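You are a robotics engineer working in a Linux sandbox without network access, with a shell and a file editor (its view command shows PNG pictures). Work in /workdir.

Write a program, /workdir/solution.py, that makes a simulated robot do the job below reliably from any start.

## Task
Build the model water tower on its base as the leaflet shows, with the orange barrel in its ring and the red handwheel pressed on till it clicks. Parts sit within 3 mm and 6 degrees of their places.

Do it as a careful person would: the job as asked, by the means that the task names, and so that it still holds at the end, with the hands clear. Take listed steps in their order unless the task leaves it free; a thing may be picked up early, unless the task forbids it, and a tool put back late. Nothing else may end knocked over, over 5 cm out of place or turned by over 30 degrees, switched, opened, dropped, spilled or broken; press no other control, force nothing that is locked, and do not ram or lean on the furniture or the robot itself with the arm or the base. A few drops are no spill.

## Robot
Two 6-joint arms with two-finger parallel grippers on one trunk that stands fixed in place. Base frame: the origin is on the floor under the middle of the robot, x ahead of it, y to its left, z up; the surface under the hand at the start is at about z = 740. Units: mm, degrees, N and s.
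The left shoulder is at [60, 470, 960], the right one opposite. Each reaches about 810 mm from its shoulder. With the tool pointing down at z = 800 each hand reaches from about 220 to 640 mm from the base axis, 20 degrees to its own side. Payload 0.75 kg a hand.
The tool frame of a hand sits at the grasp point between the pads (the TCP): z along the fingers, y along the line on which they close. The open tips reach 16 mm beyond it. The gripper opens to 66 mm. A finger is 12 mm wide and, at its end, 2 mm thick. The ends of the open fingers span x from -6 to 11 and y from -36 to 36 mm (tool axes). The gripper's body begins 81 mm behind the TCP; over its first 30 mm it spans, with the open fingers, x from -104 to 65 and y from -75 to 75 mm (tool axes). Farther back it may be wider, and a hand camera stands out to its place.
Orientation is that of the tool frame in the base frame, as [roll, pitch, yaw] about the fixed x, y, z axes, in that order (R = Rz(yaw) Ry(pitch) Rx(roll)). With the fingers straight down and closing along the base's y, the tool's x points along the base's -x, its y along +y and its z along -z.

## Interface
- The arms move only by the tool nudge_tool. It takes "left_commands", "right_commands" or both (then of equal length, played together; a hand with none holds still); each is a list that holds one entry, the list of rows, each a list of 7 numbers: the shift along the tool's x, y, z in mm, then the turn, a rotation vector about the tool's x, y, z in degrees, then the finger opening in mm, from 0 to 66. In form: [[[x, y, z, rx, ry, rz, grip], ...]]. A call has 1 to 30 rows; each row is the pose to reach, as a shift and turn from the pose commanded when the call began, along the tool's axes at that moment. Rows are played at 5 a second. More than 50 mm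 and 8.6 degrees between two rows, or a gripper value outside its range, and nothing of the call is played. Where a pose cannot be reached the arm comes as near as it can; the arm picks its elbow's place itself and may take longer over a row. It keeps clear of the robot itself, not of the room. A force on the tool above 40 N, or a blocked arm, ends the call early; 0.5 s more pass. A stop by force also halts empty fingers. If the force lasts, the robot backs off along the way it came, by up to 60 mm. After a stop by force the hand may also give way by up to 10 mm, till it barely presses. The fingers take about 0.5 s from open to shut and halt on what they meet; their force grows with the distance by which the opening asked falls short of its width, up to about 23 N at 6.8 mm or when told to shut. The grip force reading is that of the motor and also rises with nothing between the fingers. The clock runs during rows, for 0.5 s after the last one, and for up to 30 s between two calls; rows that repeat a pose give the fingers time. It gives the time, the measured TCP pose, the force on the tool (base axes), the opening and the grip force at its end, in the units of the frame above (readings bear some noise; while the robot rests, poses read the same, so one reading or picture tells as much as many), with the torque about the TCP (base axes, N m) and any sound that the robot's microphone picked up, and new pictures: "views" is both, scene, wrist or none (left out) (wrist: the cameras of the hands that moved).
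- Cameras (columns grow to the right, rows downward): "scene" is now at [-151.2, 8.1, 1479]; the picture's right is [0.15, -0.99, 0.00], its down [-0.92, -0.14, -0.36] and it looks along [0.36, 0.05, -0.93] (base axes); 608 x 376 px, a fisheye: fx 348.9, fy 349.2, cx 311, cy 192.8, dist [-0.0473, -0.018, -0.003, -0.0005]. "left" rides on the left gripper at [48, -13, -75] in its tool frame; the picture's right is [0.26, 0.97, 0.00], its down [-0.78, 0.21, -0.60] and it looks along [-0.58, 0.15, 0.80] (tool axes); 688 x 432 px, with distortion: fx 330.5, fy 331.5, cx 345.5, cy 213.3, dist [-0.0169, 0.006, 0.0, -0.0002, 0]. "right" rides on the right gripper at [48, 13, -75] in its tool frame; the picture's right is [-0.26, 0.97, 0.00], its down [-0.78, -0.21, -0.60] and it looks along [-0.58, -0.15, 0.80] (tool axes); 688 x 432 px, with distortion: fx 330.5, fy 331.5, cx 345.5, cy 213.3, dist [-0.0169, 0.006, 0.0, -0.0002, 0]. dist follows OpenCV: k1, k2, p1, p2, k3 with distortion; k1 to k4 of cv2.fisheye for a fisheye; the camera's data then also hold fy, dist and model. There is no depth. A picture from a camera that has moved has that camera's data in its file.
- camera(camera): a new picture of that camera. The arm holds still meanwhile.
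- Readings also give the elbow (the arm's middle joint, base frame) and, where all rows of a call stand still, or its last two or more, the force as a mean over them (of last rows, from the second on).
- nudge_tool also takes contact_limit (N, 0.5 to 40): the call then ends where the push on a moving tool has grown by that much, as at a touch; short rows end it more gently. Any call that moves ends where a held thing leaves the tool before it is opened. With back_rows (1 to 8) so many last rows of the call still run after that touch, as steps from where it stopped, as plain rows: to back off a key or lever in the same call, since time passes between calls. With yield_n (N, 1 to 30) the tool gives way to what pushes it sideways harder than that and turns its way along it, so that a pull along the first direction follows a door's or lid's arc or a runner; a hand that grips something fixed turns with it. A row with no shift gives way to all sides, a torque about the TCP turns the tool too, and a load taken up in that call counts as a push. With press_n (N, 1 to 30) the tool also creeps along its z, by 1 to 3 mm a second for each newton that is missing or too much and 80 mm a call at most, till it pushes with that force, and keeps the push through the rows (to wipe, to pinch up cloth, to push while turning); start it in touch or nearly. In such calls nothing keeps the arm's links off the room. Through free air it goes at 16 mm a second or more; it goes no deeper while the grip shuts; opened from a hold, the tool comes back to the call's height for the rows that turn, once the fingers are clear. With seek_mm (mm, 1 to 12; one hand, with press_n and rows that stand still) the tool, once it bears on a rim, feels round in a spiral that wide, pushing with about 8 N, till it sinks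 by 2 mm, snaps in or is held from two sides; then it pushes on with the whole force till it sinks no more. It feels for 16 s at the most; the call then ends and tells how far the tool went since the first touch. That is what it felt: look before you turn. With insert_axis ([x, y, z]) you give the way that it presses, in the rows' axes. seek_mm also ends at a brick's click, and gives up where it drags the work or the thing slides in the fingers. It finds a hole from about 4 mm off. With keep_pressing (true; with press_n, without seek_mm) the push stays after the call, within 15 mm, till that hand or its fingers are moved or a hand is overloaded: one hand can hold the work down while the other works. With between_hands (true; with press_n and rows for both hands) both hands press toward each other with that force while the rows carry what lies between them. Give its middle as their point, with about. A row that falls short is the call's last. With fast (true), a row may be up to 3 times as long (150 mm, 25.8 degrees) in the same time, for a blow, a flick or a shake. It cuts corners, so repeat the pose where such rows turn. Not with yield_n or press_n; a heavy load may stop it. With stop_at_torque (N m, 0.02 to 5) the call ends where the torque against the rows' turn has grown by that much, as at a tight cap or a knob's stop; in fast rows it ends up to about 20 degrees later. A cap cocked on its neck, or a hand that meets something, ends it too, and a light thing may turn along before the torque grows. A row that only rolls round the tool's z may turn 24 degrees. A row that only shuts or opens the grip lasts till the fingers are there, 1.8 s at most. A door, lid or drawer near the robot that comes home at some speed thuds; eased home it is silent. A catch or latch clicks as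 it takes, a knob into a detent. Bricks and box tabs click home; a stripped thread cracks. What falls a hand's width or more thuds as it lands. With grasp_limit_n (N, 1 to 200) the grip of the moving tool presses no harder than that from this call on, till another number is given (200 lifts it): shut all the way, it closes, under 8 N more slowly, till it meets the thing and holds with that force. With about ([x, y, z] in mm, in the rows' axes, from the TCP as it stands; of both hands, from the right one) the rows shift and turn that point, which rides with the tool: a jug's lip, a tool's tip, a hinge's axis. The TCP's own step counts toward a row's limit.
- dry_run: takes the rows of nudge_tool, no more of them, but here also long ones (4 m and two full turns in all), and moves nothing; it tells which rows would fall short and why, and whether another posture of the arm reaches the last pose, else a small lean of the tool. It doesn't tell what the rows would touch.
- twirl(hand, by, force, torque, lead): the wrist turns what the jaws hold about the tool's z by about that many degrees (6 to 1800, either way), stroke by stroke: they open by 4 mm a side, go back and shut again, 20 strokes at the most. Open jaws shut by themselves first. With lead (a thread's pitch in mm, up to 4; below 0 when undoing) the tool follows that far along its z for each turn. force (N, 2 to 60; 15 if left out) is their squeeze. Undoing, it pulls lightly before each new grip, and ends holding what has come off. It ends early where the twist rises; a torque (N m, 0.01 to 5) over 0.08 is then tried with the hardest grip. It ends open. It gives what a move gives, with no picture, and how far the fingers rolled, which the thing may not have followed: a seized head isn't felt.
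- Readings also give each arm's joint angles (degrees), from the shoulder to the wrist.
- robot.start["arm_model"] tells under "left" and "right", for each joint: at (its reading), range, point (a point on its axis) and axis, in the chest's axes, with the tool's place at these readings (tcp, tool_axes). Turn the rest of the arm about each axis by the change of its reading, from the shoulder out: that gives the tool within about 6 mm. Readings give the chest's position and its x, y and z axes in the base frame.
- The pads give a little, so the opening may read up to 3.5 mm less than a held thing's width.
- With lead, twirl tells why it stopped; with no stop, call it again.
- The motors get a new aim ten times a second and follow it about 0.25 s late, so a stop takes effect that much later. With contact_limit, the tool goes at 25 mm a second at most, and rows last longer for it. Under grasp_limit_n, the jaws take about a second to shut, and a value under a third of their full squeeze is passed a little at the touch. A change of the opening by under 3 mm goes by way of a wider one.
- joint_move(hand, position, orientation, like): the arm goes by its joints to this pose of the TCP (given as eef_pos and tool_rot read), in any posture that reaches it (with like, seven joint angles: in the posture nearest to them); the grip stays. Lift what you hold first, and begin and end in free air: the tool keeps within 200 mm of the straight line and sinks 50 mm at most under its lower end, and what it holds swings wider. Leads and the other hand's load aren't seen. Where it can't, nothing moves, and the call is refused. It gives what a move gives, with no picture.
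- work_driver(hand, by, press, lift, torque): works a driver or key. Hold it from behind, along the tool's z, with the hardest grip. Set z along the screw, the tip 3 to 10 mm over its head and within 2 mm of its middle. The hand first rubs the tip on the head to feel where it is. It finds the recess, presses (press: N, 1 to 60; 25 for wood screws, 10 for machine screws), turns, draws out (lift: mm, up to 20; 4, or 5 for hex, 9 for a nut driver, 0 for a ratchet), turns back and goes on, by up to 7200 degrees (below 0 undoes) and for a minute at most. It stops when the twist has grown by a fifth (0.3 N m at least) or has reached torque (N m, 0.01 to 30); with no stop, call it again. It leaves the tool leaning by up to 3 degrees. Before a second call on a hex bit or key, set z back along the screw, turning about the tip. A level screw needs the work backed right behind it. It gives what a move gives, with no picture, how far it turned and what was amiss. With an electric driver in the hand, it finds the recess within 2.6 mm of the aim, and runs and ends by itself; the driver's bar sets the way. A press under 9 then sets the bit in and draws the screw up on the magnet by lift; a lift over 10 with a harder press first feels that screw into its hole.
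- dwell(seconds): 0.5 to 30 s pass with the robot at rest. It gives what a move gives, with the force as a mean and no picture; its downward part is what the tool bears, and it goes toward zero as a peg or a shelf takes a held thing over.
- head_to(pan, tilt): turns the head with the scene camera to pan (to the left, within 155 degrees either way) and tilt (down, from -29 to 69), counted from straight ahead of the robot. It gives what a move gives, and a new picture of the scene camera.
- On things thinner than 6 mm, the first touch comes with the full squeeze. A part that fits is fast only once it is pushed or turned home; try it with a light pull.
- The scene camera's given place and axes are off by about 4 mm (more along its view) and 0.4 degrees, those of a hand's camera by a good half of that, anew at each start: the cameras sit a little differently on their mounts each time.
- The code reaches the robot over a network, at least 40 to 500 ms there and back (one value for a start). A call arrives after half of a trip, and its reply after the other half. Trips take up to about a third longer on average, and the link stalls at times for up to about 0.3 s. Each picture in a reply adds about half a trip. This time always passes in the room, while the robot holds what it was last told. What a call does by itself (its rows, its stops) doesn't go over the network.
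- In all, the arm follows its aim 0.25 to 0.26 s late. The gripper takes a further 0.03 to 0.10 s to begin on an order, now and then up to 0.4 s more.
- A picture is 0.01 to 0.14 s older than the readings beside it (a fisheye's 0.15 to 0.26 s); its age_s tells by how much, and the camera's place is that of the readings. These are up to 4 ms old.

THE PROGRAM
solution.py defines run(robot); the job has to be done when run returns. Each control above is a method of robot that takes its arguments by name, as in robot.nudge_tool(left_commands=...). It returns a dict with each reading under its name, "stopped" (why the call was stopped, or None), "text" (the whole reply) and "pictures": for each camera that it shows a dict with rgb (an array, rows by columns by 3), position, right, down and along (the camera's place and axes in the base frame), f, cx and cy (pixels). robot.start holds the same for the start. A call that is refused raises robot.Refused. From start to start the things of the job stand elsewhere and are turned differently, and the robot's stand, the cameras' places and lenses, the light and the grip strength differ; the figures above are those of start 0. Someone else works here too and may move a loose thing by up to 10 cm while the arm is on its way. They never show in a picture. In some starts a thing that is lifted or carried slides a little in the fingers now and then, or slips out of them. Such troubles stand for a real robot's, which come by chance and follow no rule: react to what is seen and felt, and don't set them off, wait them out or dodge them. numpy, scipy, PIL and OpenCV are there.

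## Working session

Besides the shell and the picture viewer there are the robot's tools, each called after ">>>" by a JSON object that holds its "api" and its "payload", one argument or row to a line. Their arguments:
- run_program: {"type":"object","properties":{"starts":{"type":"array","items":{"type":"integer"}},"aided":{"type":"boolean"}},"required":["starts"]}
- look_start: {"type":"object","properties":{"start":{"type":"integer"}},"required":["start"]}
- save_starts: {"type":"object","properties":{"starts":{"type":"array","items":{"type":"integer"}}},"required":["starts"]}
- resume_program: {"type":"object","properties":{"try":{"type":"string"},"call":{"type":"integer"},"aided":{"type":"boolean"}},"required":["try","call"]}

Start 0 reads:
time_s: 0.0
left_eef_pos: [344.4, 696.7, 1051.0]
left_tool_rot: [-178.7, -1.7, -179.9]
left_contact_force: [-0.5, -1.1, 0.8]
left_torque: [0.0, -0.01, -0.01]
left_gripper_width: 65.9
left_gripper_force: 0.0
left_joint angles: [-38.5, 2.3, 0.0, 89.0, -0.1, 90.9, -38.4]
left_elbow: [115.8, 514.9, 1257.0]
right_eef_pos: [320.6, -150.6, 1066.0]
right_tool_rot: [-179.5, -0.2, -179.9]
right_contact_force: [1.0, -1.1, 0.5]
right_torque: [0.03, -0.01, -0.01]
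right_gripper_width: 65.9
right_gripper_force: 0.2
right_joint angles: [50.8, 10.8, 0.0, 74.9, -0.1, 94.8, 50.7]
right_elbow: [133.0, -380.9, 1243.0]
chest position: [-0.0, -0.0, 959.9]
chest axes: [[1.0, 0.0004, 0.0], [-0.0004, 1.0, 0.0], [0.0, 0.0, 1.0]]
head pan, tilt: [8.4, 68.8]
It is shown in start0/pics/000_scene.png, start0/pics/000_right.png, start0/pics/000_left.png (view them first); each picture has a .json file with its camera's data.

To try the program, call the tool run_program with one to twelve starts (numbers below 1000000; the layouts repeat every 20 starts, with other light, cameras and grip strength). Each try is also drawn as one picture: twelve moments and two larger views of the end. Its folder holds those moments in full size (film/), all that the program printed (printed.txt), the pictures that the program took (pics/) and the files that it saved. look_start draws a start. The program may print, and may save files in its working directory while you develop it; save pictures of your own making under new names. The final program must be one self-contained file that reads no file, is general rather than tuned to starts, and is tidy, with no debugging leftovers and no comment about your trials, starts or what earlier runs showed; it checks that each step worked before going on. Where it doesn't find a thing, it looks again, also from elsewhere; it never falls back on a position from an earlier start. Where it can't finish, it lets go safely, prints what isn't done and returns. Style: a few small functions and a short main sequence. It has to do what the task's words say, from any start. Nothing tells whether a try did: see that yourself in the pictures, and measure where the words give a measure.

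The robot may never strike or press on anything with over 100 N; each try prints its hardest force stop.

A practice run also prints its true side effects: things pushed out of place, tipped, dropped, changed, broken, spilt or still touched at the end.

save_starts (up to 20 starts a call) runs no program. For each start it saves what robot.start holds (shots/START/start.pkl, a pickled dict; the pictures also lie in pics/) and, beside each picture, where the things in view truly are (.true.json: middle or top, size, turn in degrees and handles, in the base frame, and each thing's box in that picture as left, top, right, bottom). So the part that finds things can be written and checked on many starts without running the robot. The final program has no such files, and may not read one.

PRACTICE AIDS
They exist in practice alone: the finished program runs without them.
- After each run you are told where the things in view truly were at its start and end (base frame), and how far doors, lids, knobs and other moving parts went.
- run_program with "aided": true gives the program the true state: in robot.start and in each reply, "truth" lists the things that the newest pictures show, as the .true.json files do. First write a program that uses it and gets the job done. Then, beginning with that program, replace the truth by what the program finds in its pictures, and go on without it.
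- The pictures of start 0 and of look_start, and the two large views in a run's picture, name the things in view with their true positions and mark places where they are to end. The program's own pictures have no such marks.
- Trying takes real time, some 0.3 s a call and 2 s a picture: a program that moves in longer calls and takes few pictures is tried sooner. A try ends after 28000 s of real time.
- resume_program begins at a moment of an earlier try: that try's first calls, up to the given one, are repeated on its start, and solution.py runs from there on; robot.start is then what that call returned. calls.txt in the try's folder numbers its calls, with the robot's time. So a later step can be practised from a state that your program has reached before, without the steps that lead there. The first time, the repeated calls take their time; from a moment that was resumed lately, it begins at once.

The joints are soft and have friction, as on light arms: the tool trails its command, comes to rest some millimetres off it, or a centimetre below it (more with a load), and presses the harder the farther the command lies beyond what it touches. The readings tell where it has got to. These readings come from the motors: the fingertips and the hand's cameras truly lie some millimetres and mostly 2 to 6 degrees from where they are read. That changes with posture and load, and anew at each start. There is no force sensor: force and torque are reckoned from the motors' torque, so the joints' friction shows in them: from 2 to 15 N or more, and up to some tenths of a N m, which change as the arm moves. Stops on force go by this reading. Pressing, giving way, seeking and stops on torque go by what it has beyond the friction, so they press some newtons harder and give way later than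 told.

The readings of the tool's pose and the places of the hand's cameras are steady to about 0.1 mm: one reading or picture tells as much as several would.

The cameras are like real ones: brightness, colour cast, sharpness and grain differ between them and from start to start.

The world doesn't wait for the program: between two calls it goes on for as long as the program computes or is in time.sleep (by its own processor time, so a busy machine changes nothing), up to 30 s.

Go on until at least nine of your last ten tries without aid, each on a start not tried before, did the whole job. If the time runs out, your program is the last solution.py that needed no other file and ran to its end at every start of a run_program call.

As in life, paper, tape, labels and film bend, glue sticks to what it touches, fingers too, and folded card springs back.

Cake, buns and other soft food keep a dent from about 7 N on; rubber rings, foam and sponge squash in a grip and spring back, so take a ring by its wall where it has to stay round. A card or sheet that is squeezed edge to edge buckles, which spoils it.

```bash
cd /workdir; ls -laR . | head -50; cat start0/pics/*.json; nproc; free -g; python3 -c "import numpy, scipy, cv2, PIL, sys; print(sys.version, numpy.__version__, scipy.__version__, cv2.__version__)"
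```

```text
.:
total 16
drwxr-xr-x  4 agent agent 4096 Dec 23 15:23 .
drwxr-xr-x 22 root  root  4096 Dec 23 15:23 ..
drwxr-xr-x  2 agent agent 4096 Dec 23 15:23 pics
drwxr-xr-x  3 agent agent 4096 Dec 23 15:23 start0

./pics:
total 8
drwxr-xr-x 2 agent agent 4096 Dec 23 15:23 .
drwxr-xr-x 4 agent agent 4096 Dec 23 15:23 ..

./start0:
total 12
drwxr-xr-x 3 agent agent 4096 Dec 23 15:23 .
drwxr-xr-x 4 agent agent 4096 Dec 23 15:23 ..
drwxr-xr-x 2 agent agent 4096 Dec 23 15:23 pics

./start0/pics:
total 1056
drwxr-xr-x 2 agent agent   4096 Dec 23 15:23 .
drwxr-xr-x 3 agent agent   4096 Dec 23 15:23 ..
-rw-r--r-- 1 agent agent    270 Jan  1  1970 000_left.json
-rw-r--r-- 1 agent agent 359459 Jan  1  1970 000_left.png
-rw-r--r-- 1 agent agent    272 Jan  1  1970 000_right.json
-rw-r--r-- 1 agent agent 391132 Jan  1  1970 000_right.png
-rw-r--r-- 1 agent agent    269 Jan  1  1970 000_scene.json
-rw-r--r-- 1 agent agent 304011 Jan  1  1970 000_scene.png
{"position": [298.9, 686.2, 1126.7], "right": [-0.2576, 0.9661, -0.0145], "down": [0.793, 0.2199, 0.5682], "along": [0.5522, 0.135, -0.8227], "f": 330.5, "cx": 345.5, "cy": 213.3, "fy": 331.5, "dist": [-0.0169, 0.006, 0.0, -0.0002, 0], "model": "radial", "age_s": 0.028}{"position": [272.6, -137.4, 1140.8], "right": [0.255, 0.9668, -0.0108], "down": [0.7789, -0.1989, 0.5948], "along": [0.573, -0.1601, -0.8038], "f": 330.5, "cx": 345.5, "cy": 213.3, "fy": 331.5, "dist": [-0.0169, 0.006, 0.0, -0.0002, 0], "model": "radial", "age_s": 0.019}{"position": [-151.2, 8.1, 1479.0], "right": [0.1464, -0.9892, 0.0], "down": [-0.922, -0.1364, -0.3624], "along": [0.3585, 0.053, -0.932], "f": 348.9, "cx": 311.0, "cy": 192.8, "fy": 349.2, "dist": [-0.0473, -0.018, -0.003, -0.0005], "model": "fisheye", "age_s": 0.238}2
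               total        used        free      shared  buff/cache   available
Mem:               3           0           3           0           0           3
Swap:              0           0           0
3.13.15 (main, Aug  5 2026, 12:25:43) [GCC 15.3.0] 2.3.5 1.16.1 4.12.0
```

View /workdir/start0/pics/000_scene.png

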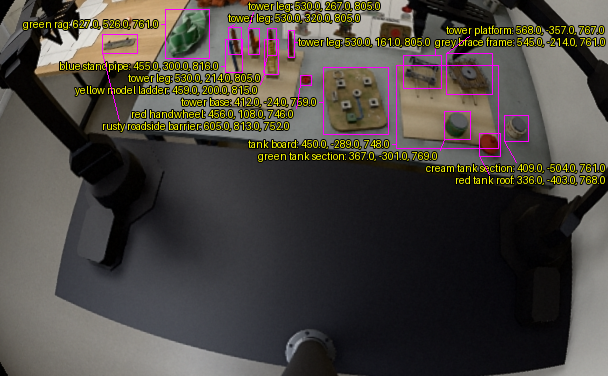

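View /workdir/start0/pics/000_right.png

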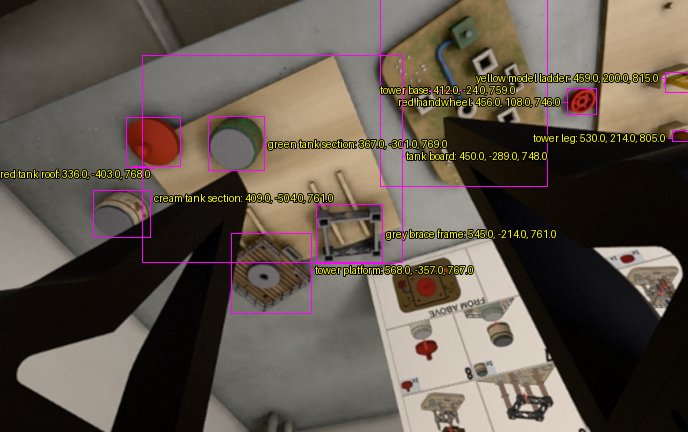

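View /workdir/start0/pics/000_left.png

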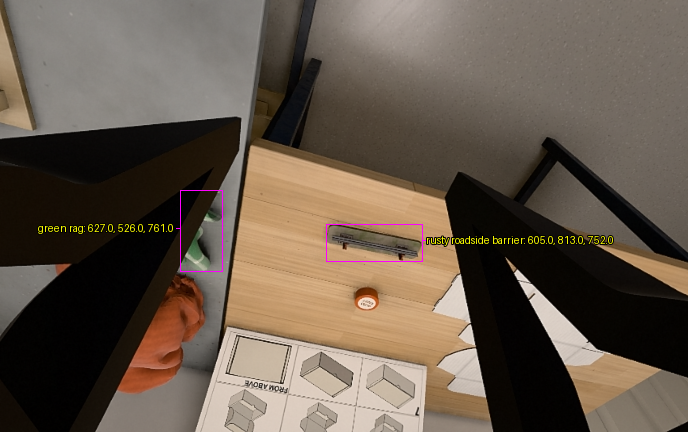

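>>> {"api": "save_starts", "payload": {
  "starts": [0,1,2,3,4,5,6,7,8,9,10,11,12,13,14,15,16,17,18,19]
}}

```text
shots/0: start.pkl, pics/000_scene.true.json, pics/000_right.true.json, pics/000_left.true.json
shots/1: start.pkl, pics/000_scene.true.json, pics/000_right.true.json, pics/000_left.true.json
shots/2: start.pkl, pics/000_scene.true.json, pics/000_right.true.json, pics/000_left.true.json
shots/3: start.pkl, pics/000_scene.true.json, pics/000_right.true.json, pics/000_left.true.json
shots/4: start.pkl, pics/000_scene.true.json, pics/000_right.true.json, pics/000_left.true.json
shots/5: start.pkl, pics/000_scene.true.json, pics/000_right.true.json, pics/000_left.true.json
shots/6: start.pkl, pics/000_scene.true.json, pics/000_right.true.json, pics/000_left.true.json
shots/7: start.pkl, pics/000_scene.true.json, pics/000_right.true.json, pics/000_left.true.json
shots/8: start.pkl, pics/000_scene.true.json, pics/000_right.true.json, pics/000_left.true.json
shots/9: start.pkl, pics/000_scene.true.json, pics/000_right.true.json, pics/000_left.true.json
shots/10: start.pkl, pics/000_scene.true.json, pics/000_right.true.json, pics/000_left.true.json
shots/11: start.pkl, pics/000_scene.true.json, pics/000_right.true.json, pics/000_left.true.json
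shots/12: start.pkl, pics/000_scene.true.json, pics/000_right.true.json, pics/000_left.true.json
shots/13: start.pkl, pics/000_scene.true.json, pics/000_right.true.json, pics/000_left.true.json
shots/14: start.pkl, pics/000_scene.true.json, pics/000_right.true.json, pics/000_left.true.json
shots/15: start.pkl, pics/000_scene.true.json, pics/000_right.true.json, pics/000_left.true.json
shots/16: start.pkl, pics/000_scene.true.json, pics/000_right.true.json, pics/000_left.true.json
shots/17: start.pkl, pics/000_scene.true.json, pics/000_right.true.json, pics/000_left.true.json
shots/18: start.pkl, pics/000_scene.true.json, pics/000_right.true.json, pics/000_left.true.json
shots/19: start.pkl, pics/000_scene.true.json, pics/000_right.true.json, pics/000_left.true.json
```

>>> {"api": "look_start", "payload": {
  "start": 1
}}

```text
time_s: 0.0
left_eef_pos: [322.6, 721.6, 1039.5]
left_tool_rot: [-178.5, -1.5, -180.0]
left_contact_force: [0.6, 0.4, -0.2]
left_torque: [-0.02, 0.04, -0.03]
left_gripper_width: 65.9
left_gripper_force: 0.1
left_joint angles: [-43.8, 2.4, 0.0, 91.1, 0.0, 88.7, -43.8]
left_elbow: [112.1, 519.9, 1257.1]
right_eef_pos: [333.8, -116.4, 995.4]
right_tool_rot: [-179.5, -0.4, -180.0]
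right_contact_force: [0.2, 0.2, 0.2]
right_torque: [0.01, -0.01, 0.0]
right_gripper_width: 65.9
right_gripper_force: 0.0
right_joint angles: [52.2, 18.4, 0.0, 77.4, 0.1, 84.8, 52.1]
right_elbow: [152.9, -350.1, 1226.1]
chest position: [0.1, 0.1, 959.9]
chest axes: [[1.0, 0.0, 0.0], [0.0, 1.0, 0.0], [0.0, 0.0, 1.0]]
head pan, tilt: [-7.8, 35.4]
pictures: runs/002_start1/pics/000_scene.png, runs/002_start1/pics/000_right.png, runs/002_start1/pics/000_left.png
```

```bash
cd /workdir; ls -R shots/0 runs; cat shots/0/pics/*.true.json; python3 -c "
import pickle
d=pickle.load(open('shots/0/start.pkl','rb'))
for k,v in d.items():
    if k=='pictures':
        for c,p in v.items(): print(c,{a:(b.shape if hasattr(b,'shape') and a=='rgb' else b) for a,b in p.items()})
    else: print(k,repr(v))
"
```

```text
runs:
002_start1

runs/002_start1:
pics

runs/002_start1/pics:
000_left.json
000_left.png
000_right.json
000_right.png
000_scene.json
000_scene.png

shots/0:
pics
start.pkl

shots/0/pics:
000_left.json
000_left.png
000_left.true.json
000_right.json
000_right.png
000_right.true.json
000_scene.json
000_scene.png
000_scene.true.json
{"time_s": 0.0, "things": [{"name": "tower base", "centre": [412.0, -24.0, 759.0], "size": [201.0, 147.0, 39.0], "yaw": -164.0, "tilt": 0, "foot_top_z": [740.0, 779.0]}, {"name": "tower leg", "centre": [530.0, 320.0, 805.0], "size": [16.0, 16.0, 114.0], "yaw": -90.0, "tilt": 0, "foot_top_z": [748.0, 862.0]}, {"name": "tower leg", "centre": [530.0, 267.0, 805.0], "size": [16.0, 16.0, 114.0], "yaw": -90.0, "tilt": 0, "foot_top_z": [748.0, 862.0]}, {"name": "tower leg", "centre": [530.0, 214.0, 805.0], "size": [16.0, 16.0, 114.0], "yaw": -90.0, "tilt": 0, "foot_top_z": [748.0, 862.0]}, {"name": "tower leg", "centre": [530.0, 161.0, 805.0], "size": [16.0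, 16.0, 114.0], "yaw": -90.0, "tilt": 0, "foot_top_z": [748.0, 862.0]}, {"name": "grey brace frame", "centre": [545.0, -214.0, 761.0], "size": [88.0, 88.0, 18.0], "yaw": -14.0, "tilt": 9, "foot_top_z": [744.0, 778.0]}, {"name": "tower platform", "centre": [568.0, -357.0, 767.0], "size": [104.0, 117.0, 22.0], "yaw": -160.0, "tilt": 0, "foot_top_z": [756.0, 778.0]}, {"name": "blue standpipe", "centre": [455.0, 300.0, 816.0], "size": [10.0, 10.0, 137.0], "yaw": -90.0, "tilt": 0, "foot_top_z": [748.0, 885.0]}, {"name": "yellow model ladder", "centre": [459.0, 200.0, 815.0], "size": [22.0, 4.0, 135.0], "yaw": -90.0, "tilt": 3, "foot_top_z": [748.0, 883.0]}, {"name": "green tank section", "centre": [367.0, -301.0, 769.0], "size": [56.0, 56.0, 43.0], "yaw": -34.0, "tilt": 0, "foot_top_z": [748.0, 791.0]}, {"name": "cream tank section", "centre": [409.0, -504.0, 761.0], "size": [56.0, 56.0, 43.0], "yaw": -4.0, "tilt": 0, "foot_top_z": [740.0, 783.0]}, {"name": "red tank roof", "centre": [336.0, -403.0, 768.0], "size": [60.0, 60.0, 41.0], "yaw": -71.0, "tilt": 0, "foot_top_z": [748.0, 789.0]}, {"name": "red handwheel", "centre": [456.0, 108.0, 746.0], "size": [28.0, 28.0, 12.0], "yaw": 87.0, "tilt": 0, "foot_top_z": [740.0, 752.0]}, {"name": "tank board", "centre": [450.0, -289.0, 748.0], "size": [280.0, 250.0, 16.0], "yaw": -86.0, "tilt": 0, "foot_top_z": [740.0, 756.0]}, {"name": "rusty roadside barrier", "centre": [605.0, 813.0, 752.0], "size": [144.0, 36.0, 24.0], "yaw": -86.0, "tilt": 0, "foot_top_z": [740.0, 764.0], "box": [326, 224, 422, 261]}, {"name": "green rag", "centre": [627.0, 526.0, 761.0], "corners": [[518.0, 537.0, 762.0], [543.0, 487.0, 759.0], [734.0, 489.0, 757.0], [742.0, 569.0, 752.0]], "top_z": 811.0, "own_corners": [[631.0, 587.0, 742.0], [545.0, 551.0, 742.0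], [701.0, 547.0, 764.0], [729.0, 539.0, 741.0]], "lies_open": 0.24, "box": [180, 190, 222, 271]}]}{"time_s": 0.0, "things": [{"name": "tower base", "centre": [412.0, -24.0, 759.0], "size": [201.0, 147.0, 39.0], "yaw": -164.0, "tilt": 0, "foot_top_z": [740.0, 779.0], "box": [380, -7, 547, 186]}, {"name": "tower leg", "centre": [530.0, 320.0, 805.0], "size": [16.0, 16.0, 114.0], "yaw": -90.0, "tilt": 0, "foot_top_z": [748.0, 862.0]}, {"name": "tower leg", "centre": [530.0, 267.0, 805.0], "size": [16.0, 16.0, 114.0], "yaw": -90.0, "tilt": 0, "foot_top_z": [748.0, 862.0]}, {"name": "tower leg", "centre": [530.0, 214.0, 805.0], "size": [16.0, 16.0, 114.0], "yaw": -90.0, "tilt": 0, "foot_top_z": [748.0, 862.0], "box": [672, 130, 693, 141]}, {"name": "tower leg", "centre": [530.0, 161.0, 805.0], "size": [16.0, 16.0, 114.0], "yaw": -90.0, "tilt": 0, "foot_top_z": [748.0, 862.0]}, {"name": "grey brace frame", "centre": [545.0, -214.0, 761.0], "size": [88.0, 88.0, 18.0], "yaw": -14.0, "tilt": 9, "foot_top_z": [744.0, 778.0], "box": [316, 204, 382, 263]}, {"name": "tower platform", "centre": [568.0, -357.0, 767.0], "size": [104.0, 117.0, 22.0], "yaw": -160.0, "tilt": 0, "foot_top_z": [756.0, 778.0], "box": [231, 233, 311, 313]}, {"name": "blue standpipe", "centre": [455.0, 300.0, 816.0], "size": [10.0, 10.0, 137.0], "yaw": -90.0, "tilt": 0, "foot_top_z": [748.0, 885.0]}, {"name": "yellow model ladder", "centre": [459.0, 200.0, 815.0], "size": [22.0, 4.0, 135.0], "yaw": -90.0, "tilt": 3, "foot_top_z": [748.0, 883.0], "box": [665, 72, 693, 92]}, {"name": "green tank section", "centre": [367.0, -301.0, 769.0], "size": [56.0, 56.0, 43.0], "yaw": -34.0, "tilt": 0, "foot_top_z": [748.0, 791.0], "box": [208, 116, 264, 170]}, {"name": "cream tank section", "centre": [409.0, -504.0, 761.0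], "size": [56.0, 56.0, 43.0], "yaw": -4.0, "tilt": 0, "foot_top_z": [740.0, 783.0], "box": [93, 190, 150, 237]}, {"name": "red tank roof", "centre": [336.0, -403.0, 768.0], "size": [60.0, 60.0, 41.0], "yaw": -71.0, "tilt": 0, "foot_top_z": [748.0, 789.0], "box": [126, 117, 180, 166]}, {"name": "red handwheel", "centre": [456.0, 108.0, 746.0], "size": [28.0, 28.0, 12.0], "yaw": 87.0, "tilt": 0, "foot_top_z": [740.0, 752.0], "box": [567, 88, 596, 114]}, {"name": "tank board", "centre": [450.0, -289.0, 748.0], "size": [280.0, 250.0, 16.0], "yaw": -86.0, "tilt": 0, "foot_top_z": [740.0, 756.0], "box": [142, 55, 402, 262]}, {"name": "rusty roadside barrier", "centre": [605.0, 813.0, 752.0], "size": [144.0, 36.0, 24.0], "yaw": -86.0, "tilt": 0, "foot_top_z": [740.0, 764.0]}, {"name": "green rag", "centre": [627.0, 526.0, 761.0], "corners": [[518.0, 537.0, 762.0], [543.0, 487.0, 759.0], [734.0, 489.0, 757.0], [742.0, 569.0, 752.0]], "top_z": 811.0, "own_corners": [[631.0, 587.0, 742.0], [545.0, 551.0, 742.0], [701.0, 547.0, 764.0], [729.0, 539.0, 741.0]], "lies_open": 0.24}]}{"time_s": 0.0, "things": [{"name": "tower base", "centre": [412.0, -24.0, 759.0], "size": [201.0, 147.0, 39.0], "yaw": -164.0, "tilt": 0, "foot_top_z": [740.0, 779.0], "box": [323, 67, 388, 134]}, {"name": "tower leg", "centre": [530.0, 320.0, 805.0], "size": [16.0, 16.0, 114.0], "yaw": -90.0, "tilt": 0, "foot_top_z": [748.0, 862.0], "box": [228, 27, 241, 54]}, {"name": "tower leg", "centre": [530.0, 267.0, 805.0], "size": [16.0, 16.0, 114.0], "yaw": -90.0, "tilt": 0, "foot_top_z": [748.0, 862.0], "box": [248, 28, 259, 54]}, {"name": "tower leg", "centre": [530.0, 214.0, 805.0], "size": [16.0, 16.0, 114.0], "yaw": -90.0, "tilt": 0, "foot_top_z": [748.0, 862.0], "box": [267, 28, 276, 55]}, {"name": "tower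 leg", "centre": [530.0, 161.0, 805.0], "size": [16.0, 16.0, 114.0], "yaw": -90.0, "tilt": 0, "foot_top_z": [748.0, 862.0], "box": [288, 30, 294, 57]}, {"name": "grey brace frame", "centre": [545.0, -214.0, 761.0], "size": [88.0, 88.0, 18.0], "yaw": -14.0, "tilt": 9, "foot_top_z": [744.0, 778.0], "box": [403, 55, 441, 88]}, {"name": "tower platform", "centre": [568.0, -357.0, 767.0], "size": [104.0, 117.0, 22.0], "yaw": -160.0, "tilt": 0, "foot_top_z": [756.0, 778.0], "box": [446, 53, 492, 94]}, {"name": "blue standpipe", "centre": [455.0, 300.0, 816.0], "size": [10.0, 10.0, 137.0], "yaw": -90.0, "tilt": 0, "foot_top_z": [748.0, 885.0], "box": [225, 39, 242, 72]}, {"name": "yellow model ladder", "centre": [459.0, 200.0, 815.0], "size": [22.0, 4.0, 135.0], "yaw": -90.0, "tilt": 3, "foot_top_z": [748.0, 883.0], "box": [264, 39, 278, 74]}, {"name": "green tank section", "centre": [367.0, -301.0, 769.0], "size": [56.0, 56.0, 43.0], "yaw": -34.0, "tilt": 0, "foot_top_z": [748.0, 791.0], "box": [444, 111, 470, 139]}, {"name": "cream tank section", "centre": [409.0, -504.0, 761.0], "size": [56.0, 56.0, 43.0], "yaw": -4.0, "tilt": 0, "foot_top_z": [740.0, 783.0], "box": [504, 115, 528, 141]}, {"name": "red tank roof", "centre": [336.0, -403.0, 768.0], "size": [60.0, 60.0, 41.0], "yaw": -71.0, "tilt": 0, "foot_top_z": [748.0, 789.0], "box": [479, 133, 500, 156]}, {"name": "red handwheel", "centre": [456.0, 108.0, 746.0], "size": [28.0, 28.0, 12.0], "yaw": 87.0, "tilt": 0, "foot_top_z": [740.0, 752.0], "box": [300, 75, 311, 85]}, {"name": "tank board", "centre": [450.0, -289.0, 748.0], "size": [280.0, 250.0, 16.0], "yaw": -86.0, "tilt": 0, "foot_top_z": [740.0, 756.0], "box": [396, 65, 498, 148]}, {"name": "rusty roadside barrier", "centre": [605.0, 813.0, 752.0], "size": [144.0,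 36.0, 24.0], "yaw": -86.0, "tilt": 0, "foot_top_z": [740.0, 764.0], "box": [102, 34, 137, 53]}, {"name": "green rag", "centre": [627.0, 526.0, 761.0], "corners": [[518.0, 537.0, 762.0], [543.0, 487.0, 759.0], [734.0, 489.0, 757.0], [742.0, 569.0, 752.0]], "top_z": 811.0, "own_corners": [[631.0, 587.0, 742.0], [545.0, 551.0, 742.0], [701.0, 547.0, 764.0], [729.0, 539.0, 741.0]], "lies_open": 0.24, "box": [165, 9, 209, 58]}]}stopped None
text 'time_s: 0.0\nleft_eef_pos: [344.4, 696.7, 1051.0]\nleft_tool_rot: [-178.7, -1.7, -179.9]\nleft_contact_force: [-0.5, -1.1, 0.8]\nleft_torque: [0.0, -0.01, -0.01]\nleft_gripper_width: 65.9\nleft_gripper_force: 0.0\nleft_joint angles: [-38.5, 2.3, 0.0, 89.0, -0.1, 90.9, -38.4]\nleft_elbow: [115.8, 514.9, 1257.0]\nright_eef_pos: [320.6, -150.6, 1066.0]\nright_tool_rot: [-179.5, -0.2, -179.9]\nright_contact_force: [1.0, -1.1, 0.5]\nright_torque: [0.03, -0.01, -0.01]\nright_gripper_width: 65.9\nright_gripper_force: 0.2\nright_joint angles: [50.8, 10.8, 0.0, 74.9, -0.1, 94.8, 50.7]\nright_elbow: [133.0, -380.9, 1243.0]\nchest position: [-0.0, -0.0, 959.9]\nchest axes: [[1.0, 0.0004, 0.0], [-0.0004, 1.0, 0.0], [0.0, 0.0, 1.0]]\nhead pan, tilt: [8.4, 68.8]'
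time_s 0.0
left_eef_pos [344.4, 696.7, 1051.0]
left_tool_rot [-178.7, -1.7, -179.9]
left_contact_force [-0.5, -1.1, 0.8]
left_torque [0.0, -0.01, -0.01]
left_gripper_width 65.9
left_gripper_force 0.0
left_joint angles [-38.5, 2.3, 0.0, 89.0, -0.1, 90.9, -38.4]
left_elbow [115.8, 514.9, 1257.0]
right_eef_pos [320.6, -150.6, 1066.0]
right_tool_rot [-179.5, -0.2, -179.9]
right_contact_force [1.0, -1.1, 0.5]
right_torque [0.03, -0.01, -0.01]
right_gripper_width 65.9
right_gripper_force 0.2
right_joint angles [50.8, 10.8, 0.0, 74.9, -0.1, 94.8, 50.7]
right_elbow [133.0, -380.9, 1243.0]
chest position [-0.0, -0.0, 959.9]
chest axes [[1.0, 0.0004, 0.0], [-0.0004, 1.0, 0.0], [0.0, 0.0, 1.0]]
head pan, tilt [8.4, 68.8]
scene {'position': array([-151.2,    8.1, 1479. ]), 'right': array([ 0.1464, -0.9892,  0.    ]), 'down': array([-0.922 , -0.1364, -0.3624]), 'along': array([ 0.3585,  0.053 , -0.932 ]), 'f': 348.9, 'cx': 311.0, 'cy': 192.8, 'fy': 349.2, 'dist': array([-0.0473, -0.018 , -0.003 , -0.0005]), 'model': 'fisheye', 'age_s': 0.238, 'rgb': (376, 608, 3)}
right {'position': array([ 272.6, -137.4, 1140.8]), 'right': array([ 0.255 ,  0.9668, -0.0108]), 'down': array([ 0.7789, -0.1989,  0.5948]), 'along': array([ 0.573 , -0.1601, -0.8038]), 'f': 330.5, 'cx': 345.5, 'cy': 213.3, 'fy': 331.5, 'dist': array([-0.0169,  0.006 ,  0.    , -0.0002,  0.    ]), 'model': 'radial', 'age_s': 0.019, 'rgb': (432, 688, 3)}
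left {'position': array([ 298.9,  686.2, 1126.7]), 'right': array([-0.2576,  0.9661, -0.0145]), 'down': array([0.793 , 0.2199, 0.5682]), 'along': array([ 0.5522,  0.135 , -0.8227]), 'f': 330.5, 'cx': 345.5, 'cy': 213.3, 'fy': 331.5, 'dist': array([-0.0169,  0.006 ,  0.    , -0.0002,  0.    ]), 'model': 'radial', 'age_s': 0.028, 'rgb': (432, 688, 3)}
arm_model {'left': {'at': [-38.47, 2.28, 0.0, 89.02, -0.1, 90.86, -38.41], 'range': [[-175.0, 175.0], [-104.0, 70.0], [0.0, 0.0], [2.0, 178.0], [-175.0, 175.0], [-105.0, 126.0], [-175.0, 175.0]], 'point': [[60.0, 470.0, -48.0], [60.0, 470.0, 0.0], [60.0, 470.0, 0.0], [115.9, 514.5, 297.4], [272.5, 638.8, 292.8], [350.8, 701.0, 290.5], [347.6, 698.7, 185.9]], 'axis': [[0.0, 0.0, -1.0], [-0.6221, 0.7829, 0.0], [0.0, 0.0, 0.0], [-0.6221, 0.7829, 0.0], [-0.7827, -0.6219, 0.0228], [-0.6221, 0.783, 0.0017], [0.0307, 0.0222, 0.9993]], 'slides': [False, False, False, False, False, False, False], 'tcp': [344.7, 696.6, 90.9], 'tool_axes': [[-0.9996, -0.0015, 0.0299], [-0.0022, 0.9998, -0.0222], [-0.0299, -0.0222, -0.9993]]}, 'right': {'at': [50.85, 10.82, 0.0, 74.95, -0.09, 94.81, 50.73], 'range': [[-175.0, 175.0], [-104.0, 70.0], [0.0, 0.0], [2.0, 178.0], [-175.0, 175.0], [-105.0, 126.0], [-175.0, 175.0]], 'point': [[60.0, -470.0, -48.1], [60.0, -470.0, 0.0], [60.0, -470.0, 0.0], [132.5, -381.0, 283.5], [258.4, -226.3, 298.2], [321.4, -149.0, 305.6], [320.9, -149.9, 200.9]], 'axis': [[0.0, 0.0, 1.0], [-0.7755, 0.6314, 0.0], [0.0, 0.0, 0.0], [-0.7755, 0.6314, 0.0], [0.6297, 0.7733, 0.0738], [-0.7754, 0.6315, -0.0016], [-0.0051, -0.0088, -0.9999]], 'slides': [False, False, False, False, False, False, False], 'tcp': [320.5, -150.7, 105.9], 'tool_axes': [[-1.0, -0.0012, 0.0043], [-0.0012, 1.0, -0.0088], [-0.0043, -0.0088, -1.0]]}}
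```

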